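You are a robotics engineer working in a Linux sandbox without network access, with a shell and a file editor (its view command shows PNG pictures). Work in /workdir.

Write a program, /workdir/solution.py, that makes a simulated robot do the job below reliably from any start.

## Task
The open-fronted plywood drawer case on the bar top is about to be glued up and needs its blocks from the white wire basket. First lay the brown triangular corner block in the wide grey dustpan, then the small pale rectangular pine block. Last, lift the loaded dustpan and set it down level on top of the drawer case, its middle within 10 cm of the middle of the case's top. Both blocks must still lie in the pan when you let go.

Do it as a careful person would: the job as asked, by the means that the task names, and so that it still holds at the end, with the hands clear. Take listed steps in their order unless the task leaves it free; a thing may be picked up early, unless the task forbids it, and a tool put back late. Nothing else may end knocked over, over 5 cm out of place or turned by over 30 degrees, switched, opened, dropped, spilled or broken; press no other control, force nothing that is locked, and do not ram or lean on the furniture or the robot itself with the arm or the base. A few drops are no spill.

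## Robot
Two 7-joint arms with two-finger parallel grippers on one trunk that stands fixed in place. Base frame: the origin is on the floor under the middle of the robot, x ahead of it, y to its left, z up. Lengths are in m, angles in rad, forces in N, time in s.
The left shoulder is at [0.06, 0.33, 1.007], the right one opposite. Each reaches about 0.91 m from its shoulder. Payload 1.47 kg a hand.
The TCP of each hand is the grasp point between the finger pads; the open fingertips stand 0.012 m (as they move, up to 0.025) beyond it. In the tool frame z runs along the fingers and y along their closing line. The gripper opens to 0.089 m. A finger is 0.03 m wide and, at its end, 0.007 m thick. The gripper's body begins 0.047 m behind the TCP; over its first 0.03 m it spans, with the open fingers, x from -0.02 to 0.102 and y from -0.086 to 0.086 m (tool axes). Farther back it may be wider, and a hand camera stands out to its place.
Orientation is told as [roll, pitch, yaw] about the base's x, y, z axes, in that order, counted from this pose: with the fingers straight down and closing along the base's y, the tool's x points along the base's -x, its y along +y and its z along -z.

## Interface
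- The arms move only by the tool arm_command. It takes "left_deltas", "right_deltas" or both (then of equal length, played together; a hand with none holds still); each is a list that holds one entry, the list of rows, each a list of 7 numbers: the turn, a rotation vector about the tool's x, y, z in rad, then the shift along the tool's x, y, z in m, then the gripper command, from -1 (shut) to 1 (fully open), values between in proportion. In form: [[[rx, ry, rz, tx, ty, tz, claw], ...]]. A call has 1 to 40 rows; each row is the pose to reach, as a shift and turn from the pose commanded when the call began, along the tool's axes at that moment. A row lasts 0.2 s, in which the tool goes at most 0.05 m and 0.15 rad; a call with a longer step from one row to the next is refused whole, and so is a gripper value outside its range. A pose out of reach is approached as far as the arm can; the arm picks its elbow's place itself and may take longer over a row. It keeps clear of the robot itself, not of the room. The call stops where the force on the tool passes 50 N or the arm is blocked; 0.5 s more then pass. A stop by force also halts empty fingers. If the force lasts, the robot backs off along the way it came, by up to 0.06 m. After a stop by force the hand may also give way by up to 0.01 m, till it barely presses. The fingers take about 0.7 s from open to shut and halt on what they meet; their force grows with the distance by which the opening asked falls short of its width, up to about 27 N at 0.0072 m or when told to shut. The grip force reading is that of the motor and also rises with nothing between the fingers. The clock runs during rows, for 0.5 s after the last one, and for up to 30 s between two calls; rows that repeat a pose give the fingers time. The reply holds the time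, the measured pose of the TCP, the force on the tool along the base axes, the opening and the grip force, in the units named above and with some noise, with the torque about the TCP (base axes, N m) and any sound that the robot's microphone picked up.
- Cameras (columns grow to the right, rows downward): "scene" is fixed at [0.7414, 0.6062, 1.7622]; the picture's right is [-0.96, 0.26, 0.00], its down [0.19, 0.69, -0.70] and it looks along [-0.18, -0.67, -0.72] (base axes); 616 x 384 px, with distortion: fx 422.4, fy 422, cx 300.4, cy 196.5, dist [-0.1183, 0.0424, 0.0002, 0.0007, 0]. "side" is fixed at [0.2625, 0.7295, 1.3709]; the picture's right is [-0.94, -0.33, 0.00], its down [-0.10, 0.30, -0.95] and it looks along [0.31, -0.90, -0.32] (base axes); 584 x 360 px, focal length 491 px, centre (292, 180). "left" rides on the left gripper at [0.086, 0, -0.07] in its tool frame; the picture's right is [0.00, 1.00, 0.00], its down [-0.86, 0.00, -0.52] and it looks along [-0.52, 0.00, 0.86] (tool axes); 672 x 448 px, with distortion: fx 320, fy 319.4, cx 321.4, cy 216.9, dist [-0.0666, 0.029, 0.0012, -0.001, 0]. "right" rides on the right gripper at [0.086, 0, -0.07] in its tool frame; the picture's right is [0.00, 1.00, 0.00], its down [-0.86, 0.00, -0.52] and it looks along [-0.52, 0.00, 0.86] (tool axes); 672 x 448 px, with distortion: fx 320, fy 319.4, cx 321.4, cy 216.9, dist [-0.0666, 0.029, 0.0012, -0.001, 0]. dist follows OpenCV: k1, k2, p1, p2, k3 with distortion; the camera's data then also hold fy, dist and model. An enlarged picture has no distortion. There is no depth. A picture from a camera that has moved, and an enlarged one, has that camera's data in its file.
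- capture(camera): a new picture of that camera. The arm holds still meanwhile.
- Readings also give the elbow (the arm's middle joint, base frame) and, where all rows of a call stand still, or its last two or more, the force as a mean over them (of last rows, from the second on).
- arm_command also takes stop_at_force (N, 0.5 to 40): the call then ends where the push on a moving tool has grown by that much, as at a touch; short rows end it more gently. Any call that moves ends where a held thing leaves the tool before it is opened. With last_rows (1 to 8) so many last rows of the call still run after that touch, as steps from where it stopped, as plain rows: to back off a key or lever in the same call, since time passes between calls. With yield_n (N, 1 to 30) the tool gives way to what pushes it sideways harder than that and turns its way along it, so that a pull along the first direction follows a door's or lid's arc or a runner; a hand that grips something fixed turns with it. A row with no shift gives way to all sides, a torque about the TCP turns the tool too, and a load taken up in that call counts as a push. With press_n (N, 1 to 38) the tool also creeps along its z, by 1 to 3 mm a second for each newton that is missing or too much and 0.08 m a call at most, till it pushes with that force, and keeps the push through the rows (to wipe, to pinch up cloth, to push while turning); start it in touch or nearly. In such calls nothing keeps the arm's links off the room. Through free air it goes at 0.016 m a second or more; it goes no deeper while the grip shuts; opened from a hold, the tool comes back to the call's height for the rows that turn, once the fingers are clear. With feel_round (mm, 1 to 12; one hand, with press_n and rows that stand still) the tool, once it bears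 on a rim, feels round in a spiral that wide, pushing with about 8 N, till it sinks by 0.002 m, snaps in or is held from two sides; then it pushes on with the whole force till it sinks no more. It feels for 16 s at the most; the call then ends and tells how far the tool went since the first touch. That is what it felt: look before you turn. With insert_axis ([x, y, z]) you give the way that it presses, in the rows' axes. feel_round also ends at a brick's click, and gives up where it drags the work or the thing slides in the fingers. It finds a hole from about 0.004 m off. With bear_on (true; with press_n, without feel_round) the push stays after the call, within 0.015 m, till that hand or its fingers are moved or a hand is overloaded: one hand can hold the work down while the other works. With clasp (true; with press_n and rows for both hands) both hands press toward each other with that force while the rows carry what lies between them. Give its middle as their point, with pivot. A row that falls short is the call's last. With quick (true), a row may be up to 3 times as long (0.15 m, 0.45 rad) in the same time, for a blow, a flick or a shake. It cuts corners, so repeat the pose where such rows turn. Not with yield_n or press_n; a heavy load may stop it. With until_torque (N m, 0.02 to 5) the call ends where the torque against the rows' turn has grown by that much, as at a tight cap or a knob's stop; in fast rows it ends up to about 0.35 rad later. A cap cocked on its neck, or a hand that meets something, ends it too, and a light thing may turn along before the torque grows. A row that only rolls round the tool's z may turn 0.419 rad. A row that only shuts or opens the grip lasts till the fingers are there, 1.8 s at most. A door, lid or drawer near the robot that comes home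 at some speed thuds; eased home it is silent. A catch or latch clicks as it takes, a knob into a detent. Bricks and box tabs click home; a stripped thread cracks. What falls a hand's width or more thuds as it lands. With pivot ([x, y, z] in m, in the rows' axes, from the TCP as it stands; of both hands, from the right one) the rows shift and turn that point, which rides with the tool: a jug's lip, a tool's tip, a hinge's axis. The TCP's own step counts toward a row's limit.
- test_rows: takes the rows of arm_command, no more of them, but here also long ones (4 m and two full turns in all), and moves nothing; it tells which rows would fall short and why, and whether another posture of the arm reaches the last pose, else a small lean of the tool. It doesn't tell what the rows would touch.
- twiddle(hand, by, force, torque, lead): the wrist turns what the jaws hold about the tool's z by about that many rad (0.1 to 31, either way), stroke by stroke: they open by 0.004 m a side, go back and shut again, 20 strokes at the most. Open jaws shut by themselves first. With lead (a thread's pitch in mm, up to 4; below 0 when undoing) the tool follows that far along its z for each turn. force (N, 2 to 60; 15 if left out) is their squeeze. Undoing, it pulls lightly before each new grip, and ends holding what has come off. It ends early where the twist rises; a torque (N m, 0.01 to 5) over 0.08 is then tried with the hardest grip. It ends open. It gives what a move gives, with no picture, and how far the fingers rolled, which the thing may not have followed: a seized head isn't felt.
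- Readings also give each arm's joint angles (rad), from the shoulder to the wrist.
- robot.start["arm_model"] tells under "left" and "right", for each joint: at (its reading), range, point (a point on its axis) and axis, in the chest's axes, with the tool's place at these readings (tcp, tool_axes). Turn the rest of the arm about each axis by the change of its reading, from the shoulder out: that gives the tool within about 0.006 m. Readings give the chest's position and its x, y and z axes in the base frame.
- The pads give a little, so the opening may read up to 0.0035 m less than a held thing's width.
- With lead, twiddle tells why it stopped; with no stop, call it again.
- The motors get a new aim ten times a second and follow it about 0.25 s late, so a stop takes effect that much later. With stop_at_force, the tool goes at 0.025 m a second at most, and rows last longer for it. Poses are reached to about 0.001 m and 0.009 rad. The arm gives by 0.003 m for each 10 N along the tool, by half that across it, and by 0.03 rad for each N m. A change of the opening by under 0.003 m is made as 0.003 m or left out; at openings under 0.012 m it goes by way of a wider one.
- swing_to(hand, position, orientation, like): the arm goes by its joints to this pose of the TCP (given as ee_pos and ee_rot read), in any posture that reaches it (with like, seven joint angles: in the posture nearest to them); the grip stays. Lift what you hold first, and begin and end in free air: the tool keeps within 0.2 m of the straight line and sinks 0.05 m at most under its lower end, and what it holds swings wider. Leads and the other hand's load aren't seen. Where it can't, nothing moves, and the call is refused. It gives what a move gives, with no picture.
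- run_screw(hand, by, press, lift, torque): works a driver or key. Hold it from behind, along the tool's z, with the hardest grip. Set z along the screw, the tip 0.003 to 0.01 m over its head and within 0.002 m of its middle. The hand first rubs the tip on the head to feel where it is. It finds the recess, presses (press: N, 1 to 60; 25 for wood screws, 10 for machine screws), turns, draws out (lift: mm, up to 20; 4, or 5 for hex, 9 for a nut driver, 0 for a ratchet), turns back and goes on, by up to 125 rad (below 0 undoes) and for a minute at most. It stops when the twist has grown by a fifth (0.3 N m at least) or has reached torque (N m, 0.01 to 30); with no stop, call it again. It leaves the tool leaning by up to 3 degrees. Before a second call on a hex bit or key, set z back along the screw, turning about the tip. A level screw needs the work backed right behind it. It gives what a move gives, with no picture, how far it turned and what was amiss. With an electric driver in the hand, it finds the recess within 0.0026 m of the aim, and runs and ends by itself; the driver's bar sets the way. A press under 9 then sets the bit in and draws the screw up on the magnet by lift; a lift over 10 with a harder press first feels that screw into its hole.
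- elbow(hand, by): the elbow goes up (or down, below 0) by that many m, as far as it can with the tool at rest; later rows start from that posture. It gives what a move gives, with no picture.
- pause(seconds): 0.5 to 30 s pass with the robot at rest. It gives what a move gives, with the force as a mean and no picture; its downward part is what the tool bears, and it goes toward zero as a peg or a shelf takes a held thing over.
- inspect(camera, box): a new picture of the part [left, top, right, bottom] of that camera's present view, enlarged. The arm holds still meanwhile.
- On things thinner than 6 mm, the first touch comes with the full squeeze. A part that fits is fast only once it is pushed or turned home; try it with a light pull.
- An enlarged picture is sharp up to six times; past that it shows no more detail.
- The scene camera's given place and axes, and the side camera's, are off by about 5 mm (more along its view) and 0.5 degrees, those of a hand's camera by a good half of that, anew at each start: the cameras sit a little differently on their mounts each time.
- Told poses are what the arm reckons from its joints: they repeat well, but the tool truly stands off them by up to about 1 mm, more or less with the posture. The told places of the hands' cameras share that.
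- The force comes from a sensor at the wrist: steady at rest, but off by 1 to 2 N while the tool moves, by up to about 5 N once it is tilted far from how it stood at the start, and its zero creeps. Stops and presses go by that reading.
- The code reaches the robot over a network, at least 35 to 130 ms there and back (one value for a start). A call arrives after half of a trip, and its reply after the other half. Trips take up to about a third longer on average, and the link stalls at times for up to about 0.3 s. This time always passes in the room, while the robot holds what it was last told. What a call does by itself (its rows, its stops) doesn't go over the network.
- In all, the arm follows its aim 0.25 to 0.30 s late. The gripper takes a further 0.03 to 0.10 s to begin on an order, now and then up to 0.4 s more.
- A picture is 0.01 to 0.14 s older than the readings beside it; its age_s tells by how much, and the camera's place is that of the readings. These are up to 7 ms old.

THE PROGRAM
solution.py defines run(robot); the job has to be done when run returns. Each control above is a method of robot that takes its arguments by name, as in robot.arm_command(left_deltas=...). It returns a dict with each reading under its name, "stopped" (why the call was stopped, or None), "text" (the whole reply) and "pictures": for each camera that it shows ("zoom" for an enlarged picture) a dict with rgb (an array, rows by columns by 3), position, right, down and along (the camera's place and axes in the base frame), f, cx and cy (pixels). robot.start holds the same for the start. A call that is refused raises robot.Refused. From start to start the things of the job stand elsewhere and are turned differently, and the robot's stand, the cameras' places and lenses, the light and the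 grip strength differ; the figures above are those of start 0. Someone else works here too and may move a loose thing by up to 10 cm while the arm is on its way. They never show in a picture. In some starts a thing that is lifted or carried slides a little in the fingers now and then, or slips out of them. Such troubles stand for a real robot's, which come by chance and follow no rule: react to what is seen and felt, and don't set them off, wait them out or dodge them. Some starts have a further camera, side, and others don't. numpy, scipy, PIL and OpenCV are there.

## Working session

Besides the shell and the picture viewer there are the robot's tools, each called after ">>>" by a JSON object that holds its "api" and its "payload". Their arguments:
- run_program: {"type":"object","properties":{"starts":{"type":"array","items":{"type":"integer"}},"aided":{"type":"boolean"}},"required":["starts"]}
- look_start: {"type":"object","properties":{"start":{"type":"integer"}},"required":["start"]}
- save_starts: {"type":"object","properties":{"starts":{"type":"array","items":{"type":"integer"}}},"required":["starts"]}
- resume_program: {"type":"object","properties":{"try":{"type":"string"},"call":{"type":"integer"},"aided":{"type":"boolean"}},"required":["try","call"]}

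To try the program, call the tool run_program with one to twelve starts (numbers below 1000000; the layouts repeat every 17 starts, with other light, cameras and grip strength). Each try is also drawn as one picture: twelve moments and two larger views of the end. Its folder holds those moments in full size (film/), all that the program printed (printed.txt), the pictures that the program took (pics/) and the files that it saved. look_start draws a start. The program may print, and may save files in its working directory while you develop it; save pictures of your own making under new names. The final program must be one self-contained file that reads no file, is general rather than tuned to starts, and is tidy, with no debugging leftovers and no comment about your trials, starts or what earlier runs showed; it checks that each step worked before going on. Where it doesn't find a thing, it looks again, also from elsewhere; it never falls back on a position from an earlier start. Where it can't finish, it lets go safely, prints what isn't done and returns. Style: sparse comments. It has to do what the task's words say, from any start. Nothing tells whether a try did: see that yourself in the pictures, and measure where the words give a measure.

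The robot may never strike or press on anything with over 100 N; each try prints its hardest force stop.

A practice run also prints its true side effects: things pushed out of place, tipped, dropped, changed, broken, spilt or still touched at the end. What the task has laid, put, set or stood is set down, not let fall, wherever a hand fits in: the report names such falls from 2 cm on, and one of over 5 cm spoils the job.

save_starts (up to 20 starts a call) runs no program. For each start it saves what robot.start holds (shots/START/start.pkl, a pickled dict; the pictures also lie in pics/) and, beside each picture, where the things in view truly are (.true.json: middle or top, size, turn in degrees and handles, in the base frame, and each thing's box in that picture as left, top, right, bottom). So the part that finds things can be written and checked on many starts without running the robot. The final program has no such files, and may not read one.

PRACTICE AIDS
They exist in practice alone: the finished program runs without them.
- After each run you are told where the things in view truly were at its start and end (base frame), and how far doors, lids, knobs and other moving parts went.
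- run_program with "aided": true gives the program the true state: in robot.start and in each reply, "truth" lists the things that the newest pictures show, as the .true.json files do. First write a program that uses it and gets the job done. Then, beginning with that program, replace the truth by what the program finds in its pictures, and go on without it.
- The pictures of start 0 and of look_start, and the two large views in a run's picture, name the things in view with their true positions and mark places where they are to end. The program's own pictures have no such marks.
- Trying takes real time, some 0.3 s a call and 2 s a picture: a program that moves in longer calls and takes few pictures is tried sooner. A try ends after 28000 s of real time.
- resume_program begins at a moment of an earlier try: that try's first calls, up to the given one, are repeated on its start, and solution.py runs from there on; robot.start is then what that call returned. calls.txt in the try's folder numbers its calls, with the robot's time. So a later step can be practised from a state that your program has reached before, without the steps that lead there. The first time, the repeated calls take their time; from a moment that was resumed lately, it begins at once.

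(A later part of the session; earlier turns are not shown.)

>>> {"api": "run_program", "payload": {"starts": [86,88,77,83,84,78,73], "aided": true}}

```text
start 86: the program ran to its end; ended at 216 s after 130 calls; force stops 0; side effects: dustpan was let fall 4 cm into its place; picture: runs/032_start86/film.png
truly, at the start (base frame, m): corner block middle [0.4, -0.06, 0.92], turned -90.0 degrees; dustpan middle [0.417, -0.456, 0.927], turned -80.0 degrees; pine block middle [0.4, 0.08, 0.91], turned 0.0 degrees; plywood drawer case middle [0.815, -0.454, 0.965], turned -93.0 degrees; freezer basket middle [0.4, 0.01, 0.98], turned 0.0 degrees; tape hook middle [0.433, 0.238, 0.917], slid to -0.0 (shut 0.0, open 0.6); tape measure lock middle [0.48, 0.234, 0.917], slid to 0.0 (shut 0.0, open 0.013); tape measure middle [0.468, 0.281, 0.917], turned -90.0 degrees
truly, at the end (base frame, m): corner block middle [0.829, -0.522, 1.059], turned -106.0 degrees; dustpan middle [0.781, -0.448, 1.068], turned 0.0 degrees; pine block middle [0.834, -0.394, 1.049], turned 28.0 degrees; plywood drawer case middle [0.815, -0.454, 0.965], turned -93.0 degrees; started screw middle [0.743, -0.259, 1.051], slid to 0.0001 (shut 0.0, open 0.016); tape hook middle [0.433, 0.238, 0.917], slid to -0.0 (shut 0.0, open 0.6); tape measure middle [0.468, 0.281, 0.917], turned -90.0 degrees; tape measure lock middle [0.48, 0.234, 0.917], slid to 0.0 (shut 0.0, open 0.013)
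truly, parts that move: tape hook slides from 0 (shut) to 600 (open) mm: -0 at the start, -0 to -0 on the way, -0 at the end; tape measure lock slides from 0 (shut) to 13 (open) mm: 0 at the start, 0 to 0 on the way, 0 at the end; started screw slides from 0 (shut) to 16 (open) mm: 0.1 at the start, 0.1 to 0.1 on the way, 0.1 at the end; half driven screw slides from 0 (shut) to 16 (open) mm: 9.7 at the start, 9.7 to 9.7 on the way, 9.7 at the end; misplaced screw slides from 0 (shut) to 16 (open) mm: 16 at the start, 16 to 16 on the way, 16 at the end; short bar clamp trigger turns from 0 (shut) to 24 (open) degrees: -0 at the start, -0 to -0 on the way, -0 at the end; short bar clamp release button slides from 0 (shut) to 3 (open) mm: -0 at the start, -0 to -0 on the way, -0 at the end; short bar clamp jaw slides from 0 (shut) to 167 (open) mm: 15 at the start, 15 to 15 on the way, 15 at the end
[8] carry dustpan
[130] Done: both blocks lie in the pan, which stands on the middle of the case.

start 88: the program ran to its end; ended at 331 s after 195 calls; force stops 0; side effects: none; picture: runs/032_start88/film.png
truly, at the start (base frame, m): corner block middle [0.45, 0.49, 0.92], turned -90.0 degrees; dustpan middle [0.453, 0.087, 0.927], turned -70.0 degrees; pine block middle [0.45, 0.63, 0.91], turned 0.0 degrees; plywood drawer case middle [0.828, 0.095, 0.965], turned 92.0 degrees; dishwasher start button middle [0.3, 0.08, 0.819], slid to -0.0 (shut 0.0, open 0.002); cancel button middle [0.3, 0.175, 0.815], slid to -0.0 (shut 0.0, open 0.002); rinse program button middle [0.3, 0.224, 0.815], slid to -0.0 (shut 0.0, open 0.002)
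truly, at the end (base frame, m): corner block middle [0.849, 0.021, 1.058], turned -103.0 degrees; dustpan middle [0.794, 0.093, 1.068], turned 3.0 degrees; pine block middle [0.844, 0.149, 1.049], turned 30.0 degrees; plywood drawer case middle [0.828, 0.095, 0.965], turned 92.0 degrees
truly, parts that move: dishwasher start button slides from 0 (shut) to 2 (open) mm: -0 at the start, -0 to -0 on the way, -0 at the end; cancel button slides from 0 (shut) to 2 (open) mm: -0 at the start, -0 to -0 on the way, -0 at the end; rinse program button slides from 0 (shut) to 2 (open) mm: -0 at the start, -0 to -0 on the way, -0 at the end; started nail slides from 0 (shut) to 20 (open) mm: 20 at the start, 20 to 20 on the way, 20 at the end; dishwasher door turns from 0 (shut) to 88 (open) degrees: 0 at the start, 0 to 0 on the way, 0 at the end; tape hook slides from 0 (shut) to 600 (open) mm: -0 at the start, -0 to -0 on the way, -0 at the end; tape measure lock slides from 0 (shut) to 13 (open) mm: 0 at the start, 0 to 0 on the way, 0 at the end; started screw slides from 0 (shut) to 16 (open) mm: 0.1 at the start, 0.1 to 0.1 on the way, 0.1 at the end
[8] carry dustpan
[19] Setback: the dustpan slipped out of the fingers.
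[29] carry dustpan
[63] Setback: the corner block has moved.
[72] drag corner block
[195] Done: both blocks lie in the pan, which stands on the middle of the case.

start 77: the program ran to its end; ended at 462 s after 249 calls; force stops 0; side effects: none; picture: runs/032_start77/film.png
truly, at the start (base frame, m): corner block middle [0.55, 0.14, 0.92], turned -90.0 degrees; dustpan middle [0.55, -0.211, 0.927], turned -174.0 degrees; pine block middle [0.55, 0.28, 0.91], turned 0.0 degrees; plywood drawer case middle [0.885, -0.18, 0.965], turned -88.0 degrees; rinse program button middle [0.4, -0.126, 0.815], slid to -0.0 (shut 0.0, open 0.002); dishwasher start button middle [0.4, -0.27, 0.819], slid to -0.0 (shut 0.0, open 0.002); rapid program button middle [0.4, -0.102, 0.815], slid to -0.0 (shut 0.0, open 0.002); glass program button middle [0.4, -0.079, 0.815], slid to -0.0 (shut 0.0, open 0.002); eco program button middle [0.4, -0.055, 0.815], slid to -0.0 (shut 0.0, open 0.002); freezer basket middle [0.55, 0.21, 0.98], turned 0.0 degrees; normal program button middle [0.4, -0.032, 0.815], slid to -0.0 (shut 0.0, open 0.002)
truly, at the end (base frame, m): corner block middle [0.904, -0.247, 1.059], turned -101.0 degrees; dustpan middle [0.855, -0.182, 1.068], turned 2.0 degrees; pine block middle [0.898, -0.129, 1.049], turned -42.0 degrees; plywood drawer case middle [0.885, -0.18, 0.965], turned -88.0 degrees; freezer basket middle [0.55, 0.21, 0.98], turned 0.0 degrees
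truly, parts that move: rinse program button slides from 0 (shut) to 2 (open) mm: -0 at the start, -0 to -0 on the way, -0 at the end; dishwasher start button slides from 0 (shut) to 2 (open) mm: -0 at the start, -0 to -0 on the way, -0 at the end; rapid program button slides from 0 (shut) to 2 (open) mm: -0 at the start, -0 to -0 on the way, -0 at the end; glass program button slides from 0 (shut) to 2 (open) mm: -0 at the start, -0 to -0 on the way, -0 at the end; eco program button slides from 0 (shut) to 2 (open) mm: -0 at the start, -0 to -0 on the way, -0 at the end; normal program button slides from 0 (shut) to 2 (open) mm: -0 at the start, -0 to -0 on the way, -0 at the end; half driven screw slides from 0 (shut) to 16 (open) mm: 9.7 at the start, 9.7 to 9.7 on the way, 9.7 at the end; started screw slides from 0 (shut) to 16 (open) mm: 0.1 at the start, 0.1 to 0.1 on the way, 0.1 at the end
[16] carry dustpan
[52] Setback: the corner block has moved.
[135] Setback: the dustpan slipped out of the fingers.
[249] Done: both blocks lie in the pan, which stands on the middle of the case.

start 83: the program ran to its end; ended at 249 s after 146 calls; force stops 0; side effects: none; picture: runs/032_start83/film.png
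truly, at the start (base frame, m): corner block middle [0.4, -0.06, 0.92], turned -90.0 degrees; dustpan middle [0.412, -0.47, 0.927], turned 7.0 degrees; pine block middle [0.4, 0.08, 0.91], turned 0.0 degrees; plywood drawer case middle [0.798, -0.34, 0.965], turned -98.0 degrees; freezer basket middle [0.4, 0.01, 0.98], turned 0.0 degrees; tape hook middle [0.433, 0.238, 0.917], slid to -0.0 (shut 0.0, open 0.6); tape measure lock middle [0.48, 0.234, 0.917], slid to 0.0 (shut 0.0, open 0.013); heavy program button middle [0.25, -0.208, 0.815], slid to -0.0 (shut 0.0, open 0.002); normal program button middle [0.25, -0.232, 0.815], slid to -0.0 (shut 0.0, open 0.002); eco program button middle [0.25, -0.255, 0.815], slid to -0.0 (shut 0.0, open 0.002)
truly, at the end (base frame, m): corner block middle [0.794, -0.365, 1.04], turned -67.0 degrees; dustpan middle [0.761, -0.333, 1.068], turned -8.0 degrees; pine block middle [0.853, -0.299, 1.049], turned -98.0 degrees; plywood drawer case middle [0.798, -0.34, 0.965], turned -98.0 degrees; tape hook middle [0.433, 0.238, 0.917], slid to -0.0 (shut 0.0, open 0.6); tape measure middle [0.468, 0.281, 0.917], turned -90.0 degrees; tape measure lock middle [0.48, 0.234, 0.917], slid to 0.0 (shut 0.0, open 0.013)
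truly, parts that move: tape hook slides from 0 (shut) to 600 (open) mm: -0 at the start, -0 to -0 on the way, -0 at the end; tape measure lock slides from 0 (shut) to 13 (open) mm: 0 at the start, 0 to 0 on the way, 0 at the end; heavy program button slides from 0 (shut) to 2 (open) mm: -0 at the start, -0 to -0 on the way, -0 at the end; normal program button slides from 0 (shut) to 2 (open) mm: -0 at the start, -0 to -0 on the way, -0 at the end; eco program button slides from 0 (shut) to 2 (open) mm: -0 at the start, -0 to -0 on the way, -0 at the end; half driven screw slides from 0 (shut) to 16 (open) mm: 9.7 at the start, 9.7 to 9.7 on the way, 9.7 at the end; misplaced screw slides from 0 (shut) to 16 (open) mm: 16 at the start, 16 to 16 on the way, 16 at the end; dishwasher door turns from 0 (shut) to 88 (open) degrees: 0 at the start, 0 to 0 on the way, 0 at the end
[8] carry dustpan
[49] Setback: the corner block slipped out of the fingers.
[74] Setback: the corner block slipped out of the fingers.
[146] Done: both blocks lie in the pan, which stands on the middle of the case.

start 84: the program ran to its end; ended at 3117 s after 977 calls; force stops 0; side effects: none; picture: runs/032_start84/film.png
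truly, at the start (base frame, m): corner block middle [0.492, 0.188, 0.92], turned -91.0 degrees; dustpan middle [0.453, -0.199, 0.927], turned -100.0 degrees; pine block middle [0.485, 0.329, 0.91], turned 0.0 degrees; plywood drawer case middle [0.821, -0.163, 0.965], turned -87.0 degrees; half driven screw middle [0.752, -0.358, 1.041], slid to 0.0097 (shut 0.0, open 0.016); freezer basket middle [0.487, 0.259, 0.98], turned 0.0 degrees; misplaced screw middle [0.805, -0.224, 1.035], slid to 0.016 (shut 0.0, open 0.016); dishwasher start button middle [0.35, -0.22, 0.819], slid to -0.0 (shut 0.0, open 0.002); heavy program button middle [0.35, 0.042, 0.815], slid to -0.0 (shut 0.0, open 0.002); normal program button middle [0.35, 0.019, 0.815], slid to -0.0 (shut 0.0, open 0.002)
truly, at the end (base frame, m): corner block middle [0.806, -0.158, 1.058], turned 154.0 degrees; dustpan middle [0.781, -0.137, 1.067], turned -17.0 degrees; pine block middle [1.031, -0.211, 0.904], turned -90.0 degrees; plywood drawer case middle [0.821, -0.163, 0.965], turned -87.0 degrees
truly, parts that move: half driven screw slides from 0 (shut) to 16 (open) mm: 9.7 at the start, 9.7 to 9.7 on the way, 9.7 at the end; misplaced screw slides from 0 (shut) to 16 (open) mm: 16 at the start, 16 to 16 on the way, 16 at the end; dishwasher start button slides from 0 (shut) to 2 (open) mm: -0 at the start, -0 to -0 on the way, -0 at the end; heavy program button slides from 0 (shut) to 2 (open) mm: -0 at the start, -0 to -0 on the way, -0 at the end; normal program button slides from 0 (shut) to 2 (open) mm: -0 at the start, -0 to -0 on the way, -0 at the end; started screw slides from 0 (shut) to 16 (open) mm: 0.1 at the start, 0.1 to 0.1 on the way, 0.1 at the end; dishwasher door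 turns from 0 (shut) to 88 (open) degrees: 0 at the start, 0 to 0 on the way, 0 at the end; tape hook slides from 0 (shut) to 600 (open) mm: -0 at the start, -0 to -0 on the way, -0 at the end
[8] carry dustpan
[49] Setback: the corner block slipped out of the fingers.
[71] Setback: the corner block slipped out of the fingers.
[159] Setback: the pine block could not be found.
[183] Setback: the pine block could not be found.
[207] Setback: the pine block could not be found.
[231] Setback: the pine block could not be found.
[255] Setback: the pine block could not be found.
[279] Setback: the pine block could not be found.
[303] Setback: the pine block could not be found.
[327] Setback: the pine block could not be found.
[351] Setback: the pine block could not be found.
[375] Setback: the pine block could not be found.
[399] Setback: the pine block could not be found.
[423] Setback: the pine block could not be found.
[447] Setback: the pine block could not be found.
[471] Setback: the pine block could not be found.
[495] Setback: the pine block could not be found.
[519] Setback: the pine block could not be found.
[543] Setback: the pine block could not be found.
[567] Setback: the pine block could not be found.
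[591] Setback: the pine block could not be found.
[615] Setback: the pine block could not be found.
[639] Setback: the pine block could not be found.
[663] Setback: the pine block could not be found.
[687] Setback: the pine block could not be found.
[711] Setback: the pine block could not be found.
[735] Setback: the pine block could not be found.
[759] Setback: the pine block could not be found.
[783] Setback: the pine block could not be found.
[807] Setback: the pine block could not be found.
[831] Setback: the pine block could not be found.
[855] Setback: the pine block could not be found.
[879] Setback: the pine block could not be found.
[903] Setback: the pine block could not be found.
[927] Setback: the pine block could not be found.
[951] Setback: the pine block could not be found.
[975] Setback: the pine block could not be found.
[977] Not done: the result could not be checked.

start 78: the program ran to its end; ended at 271 s after 145 calls; force stops 0; side effects: none; picture: runs/032_start78/film.png
truly, at the start (base frame, m): corner block middle [0.55, 0.09, 0.92], turned -90.0 degrees; dustpan middle [0.57, -0.378, 0.927], turned 90.0 degrees; pine block middle [0.55, 0.23, 0.91], turned 0.0 degrees; plywood drawer case middle [0.903, -0.253, 0.965], turned -102.0 degrees; freezer basket middle [0.55, 0.16, 0.98], turned 0.0 degrees; heavy program button middle [0.4, -0.058, 0.815], slid to -0.0 (shut 0.0, open 0.002); normal program button middle [0.4, -0.082, 0.815], slid to -0.0 (shut 0.0, open 0.002); eco program button middle [0.4, -0.105, 0.815], slid to -0.0 (shut 0.0, open 0.002); glass program button middle [0.4, -0.129, 0.815], slid to -0.0 (shut 0.0, open 0.002)
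truly, at the end (base frame, m): corner block middle [0.933, -0.298, 1.059], turned -86.0 degrees; dustpan middle [0.871, -0.25, 1.068], turned -12.0 degrees; pine block middle [0.932, -0.197, 1.049], turned -160.0 degrees; plywood drawer case middle [0.903, -0.253, 0.965], turned -102.0 degrees; freezer basket middle [0.55, 0.16, 0.98], turned 0.0 degrees
truly, parts that move: heavy program button slides from 0 (shut) to 2 (open) mm: -0 at the start, -0 to -0 on the way, -0 at the end; normal program button slides from 0 (shut) to 2 (open) mm: -0 at the start, -0 to -0 on the way, -0 at the end; eco program button slides from 0 (shut) to 2 (open) mm: -0 at the start, -0 to -0 on the way, -0 at the end; glass program button slides from 0 (shut) to 2 (open) mm: -0 at the start, -0 to -0 on the way, -0 at the end; half driven screw slides from 0 (shut) to 16 (open) mm: 9.7 at the start, 9.7 to 9.7 on the way, 9.7 at the end; started screw slides from 0 (shut) to 16 (open) mm: 0.1 at the start, 0.1 to 0.1 on the way, 0.1 at the end; tape hook slides from 0 (shut) to 600 (open) mm: -0 at the start, -0 to -0 on the way, -0 at the end; tape measure lock slides from 0 (shut) to 13 (open) mm: 0 at the start, 0 to 0 on the way, 0 at the end
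[8] carry dustpan
[15] Setback: the dustpan has moved.
[25] carry dustpan
[145] Done: both blocks lie in the pan, which stands on the middle of the case.

start 73: the program ran to its end; ended at 232 s after 130 calls; force stops 0; side effects: none; picture: runs/032_start73/film.png
truly, at the start (base frame, m): corner block middle [0.49, 0.234, 0.92], turned -93.0 degrees; dustpan middle [0.507, -0.092, 0.927], turned -83.0 degrees; pine block middle [0.495, 0.373, 0.91], turned -3.0 degrees; plywood drawer case middle [0.861, -0.077, 0.965], turned -92.0 degrees; freezer basket middle [0.49, 0.303, 0.98], turned -3.0 degrees; dishwasher start button middle [0.35, -0.17, 0.819], slid to -0.0 (shut 0.0, open 0.002)
truly, at the end (base frame, m): corner block middle [0.877, -0.134, 1.059], turned -107.0 degrees; dustpan middle [0.827, -0.079, 1.068], turned -2.0 degrees; pine block middle [0.879, -0.024, 1.049], turned 12.0 degrees; plywood drawer case middle [0.861, -0.077, 0.965], turned -92.0 degrees; freezer basket middle [0.49, 0.303, 0.98], turned -3.0 degrees
truly, parts that move: dishwasher start button slides from 0 (shut) to 2 (open) mm: -0 at the start, -0 to -0 on the way, -0 at the end; eco program button slides from 0 (shut) to 2 (open) mm: -0 at the start, -0 to -0 on the way, -0 at the end; started screw slides from 0 (shut) to 16 (open) mm: 0.1 at the start, 0.1 to 0.1 on the way, 0.1 at the end; normal program button slides from 0 (shut) to 2 (open) mm: -0 at the start, -0 to -0 on the way, -0 at the end; half driven screw slides from 0 (shut) to 16 (open) mm: 9.7 at the start, 9.7 to 9.7 on the way, 9.7 at the end; dishwasher door turns from 0 (shut) to 88 (open) degrees: 0 at the start, 0 to 0 on the way, 0 at the end; tape hook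 slides from 0 (shut) to 600 (open) mm: -0 at the start, -0 to -0 on the way, -0 at the end; tape measure lock slides from 0 (shut) to 13 (open) mm: 0 at the start, 0 to 0 on the way, 0 at the end
[8] carry dustpan
[130] Done: both blocks lie in the pan, which stands on the middle of the case.
```

```bash
cd /workdir; ls; ls runs | tail -20; wc -l src/*; cat src/e_job.py
```

```text
dev
pics
runs
shots
solution.py
src
start0
027_start65
027_start66
028_start61
028_start64
029_start28
029_start45
029_start62
029_start67
029_start68
029_start69
029_start70
029_start71
031_start28
032_start73
032_start77
032_start78
032_start83
032_start84
032_start86
032_start88
  214 src/a_geometry.py
  218 src/b_sight.py
  138 src/b_track.py
  220 src/c_arm.py
  306 src/d_plan.py
  182 src/e_job.py
 1278 total
# ---------------------------------------------------------------- the job

def require(plan, complaint):
    if plan is None:
        raise Setback(complaint)
    return plan


class Job:
    def __init__(self, robot):
        readings = dict(robot.start)
        self.arms = [Arm(robot, name, readings) for name in ("left", "right")]
        self.eyes = Eyes(robot, self.arms)
        self.poses = {}
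        self.origin = None      # where the held thing was picked up
        self.slack = 0.0        # grows while things keep seeming to have moved

    def confirm(self, arm, name, tolerance=0.012):
        before, now = self.poses[name], self.eyes.track(arm, name, self.poses)
        self.poses = with_moved(self.poses, name, now)
        if displacement(name, before, now) > tolerance + self.slack:
            self.slack += 0.003
            raise Displaced(f"the {name} has moved")

    def close_in(self, arm, name, tool, height):
        """Come down from a height to the lead-in of a tool pose, watching the thing; returns the corrected pose."""
        for other in self.arms:
            if other is not arm and not arm.holding:
                other.park()
        kind = arm.holding.name if arm.holding else name
        tool = np.linalg.inv(self.poses[name]) @ tool
        arm.travel(arm.eased(at_height(lead_in(kind, self.poses[name] @ tool), height)))
        self.confirm(arm, name)
        arm.creep(lead_in(kind, self.poses[name] @ tool))
        self.confirm(arm, name)
        arm.move(lead_in(kind, self.poses[name] @ tool))
        return self.poses[name] @ tool

    def take(self, arm, grip, height):
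        arm.opening = grip.opening
        tool = self.close_in(arm, grip.name, self.poses[grip.name] @ grip.pose, height)
        try:
            arm.creep(tool)
            arm.grasp(grip)
        except Setback:
            arm.move(lead_in(grip.name, arm.pose), step=0.01)
            raise
        self.origin = arm.load_pose

    def let_go(self, arm):
        name = arm.holding.name
        self.poses = with_moved(self.poses, name, arm.load_pose)
        arm.release()
        arm.move(lead_in(name, arm.pose), step=0.01)

    def put_down(self, arm, goal):
        """Lower what is held until the surface bears it, which is early if it has slid down in the fingers."""
        name, tool = arm.holding.name, goal @ arm.holding.pose
        force, slide = (6, 0.055) if name == PAN else (3, 0.035)
        arm.feel(raised(tool, -0.015), force)
        if not -0.013 < arm.pose[2, 3] - tool[2, 3] < slide:
            raise arm.mishap(tool, f"the {name} did not come to rest where it should")
        arm.holding = replace(arm.holding, pose=np.linalg.inv(goal) @ arm.pose)
        self.let_go(arm)

    def load(self, plan):
        arm, grip, name, side = plan.arm, plan.grip, plan.grip.name, plan.side
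        height = hover_height(self.poses, name)
        self.take(arm, grip, height)
        tool = arm.pose
        if within(self.poses, name, BASKET):
            # Draw away from the wires, which would catch the block.
            corners = corners_in(self.poses, name, BASKET)[:, :2]
            excess = corners - np.clip(corners, (-0.089, -0.169), (0.089, 0.169))
            tool[:2, 3] -= self.poses[BASKET][:2, :2] @ (excess.min(0) + excess.max(0))
        arm.move(raised(tool, 0.02), step=0.01)
        arm.move(at_height(tool, height), step=0.025)
        for _ in range(3):
            with suppress(Displaced):
                tool = plan.goal @ grip.pose
                tool = self.close_in(arm, PAN, tool, tool[2, 3] + 0.16)
                return self.put_down(arm, tool @ np.linalg.inv(grip.pose))
            spots = spots_in_pan(self.poses, name, side)
            plan = require(plan_lay(arm, self.poses, grip, spots), "the pan is out of reach")
        raise Setback("the pan does not stay in place")

    def drag(self, plan):
        arm, name = plan.arm, plan.grip.name
        shift = (plan.goal - self.poses[name])[:3, 3]
        arm.opening = 0.0
        tool = self.close_in(arm, name, self.poses[name] @ plan.grip.pose, hover_height(self.poses, name))
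        if not 0.002 < arm.feel(raised(tool, -0.01), 3) < 0.022:
            raise arm.mishap(tool, f"the top of the {name} was not felt where it should be")
        arm.wipe(shift)
        arm.move(lead_in(name, arm.pose), step=0.01)

    def allow_for_slide(self, arm):
        arm.holding = replace(arm.holding, pose=np.linalg.inv(self.eyes.held_pan(arm)) @ arm.pose)

    def carry(self, plan, onto_case):
        arm, goal = plan.arm, plan.goal
        height = carry_height(self.poses, goal)
        self.take(arm, plan.grip, self.poses[PAN][2, 3] + 0.2)
        arm.move(raised(arm.pose, 0.025), step=0.005)
        arm.move(at_height(self.origin, height) @ arm.holding.pose)
        self.allow_for_slide(arm)
        arm.move(*(at_height(pan, height) @ arm.holding.pose for pan in (self.origin, goal)))
        if onto_case:
            spot = np.linalg.inv(self.poses[CASE]) @ goal
            try:
                self.confirm(arm, CASE, 0.025)
            except Displaced:
                goal = self.poses[CASE] @ spot
                arm.move(at_height(goal, height) @ arm.holding.pose)
        self.put_down(arm, goal)

    def recover(self):
        """Put what is held back where it came from, or failing that straight down."""
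        for arm in self.arms:
            with suppress(Setback):
                if arm.holding:
                    arm.travel(arm.eased(at_height(self.origin @ arm.holding.pose, CRUISE + 0.001)))
                    self.put_down(arm, self.origin)
            with suppress(Setback):
                if arm.holding:
                    arm.feel(at_height(arm.pose, BAR), 5)
                    self.let_go(arm)

    def is_laid(self, name):
        """Whether a block is in the pan; one that lies out by the lip is laid anew if it can be gripped."""
        if not within(self.poses, name, PAN):
            return False
        return corners_in(self.poses, name, PAN)[:, 0].max() < 0.15 or grip_room(self.arms, self.poses, name) < 0.005

    def is_delivered(self):
        pan = np.linalg.inv(self.poses[CASE]) @ self.poses[PAN]
        middles = moved(pan, np.array([(0, 0), OUTLINE[PAN].mean(0)]))
        return pan[2, 3] > CASE_HEIGHT / 2 and np.linalg.norm(middles, axis=1).max() < 0.085

    def left_to_do(self):
        if not self.poses:
            return ["nothing has been moved"]
        return ([f"the {name} is not in the pan" for name in BLOCKS if not within(self.poses, name, PAN)]
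                + ["the pan is not on the middle of the case"] * (not self.is_delivered()))

    def advance(self):
        """Do what comes next, as things stand."""
        arms, poses = self.arms, self.poses
        blocks = [name for name in BLOCKS if not self.is_laid(name)]
        if blocks and (room := grip_room(arms, poses, blocks[0])) < 0.005:
            plan = plan_drag(arms, poses, blocks[0])
            if plan or room < 0:
                return self.drag(require(plan, f"the {blocks[0]} cannot be gripped"))
        # A pan that is held by its wall can jolt its load out, so it is rather shifted to where the handle serves.
        for grips in (BY_HANDLE, ANY_GRIP):
            # The corner block is laid anew if the pan cannot be carried with it on that side.
            for todo in (blocks, [name for name in BLOCKS if name == CORNER or name in blocks]):
                if plan := plan_rest(arms, poses, todo, grips):
                    return self.load(plan) if todo else self.carry(plan, onto_case=True)
            if plan := plan_shift(arms, poses, blocks, grips, self.eyes.clutter(poses)):
                return self.carry(plan, onto_case=False)
        raise Setback("the pan is out of reach")


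def run(robot):
    job, retries = Job(robot), 0
    for _ in range(40):
        try:
            job.poses = job.eyes.survey(job.poses, retries)
            if not job.left_to_do():
                print("Done: both blocks lie in the pan, which stands on the middle of the case.")
                return
            job.advance()
            retries, job.slack = 0, 0.0
        except Setback as setback:
            print(f"Setback: {setback}.")
            retries += 1
            job.recover()
    for arm in job.arms:
        with suppress(Setback):
            arm.park()
    print("Not done:", "; ".join(job.left_to_do() or ["the result could not be checked"]) + ".")
```

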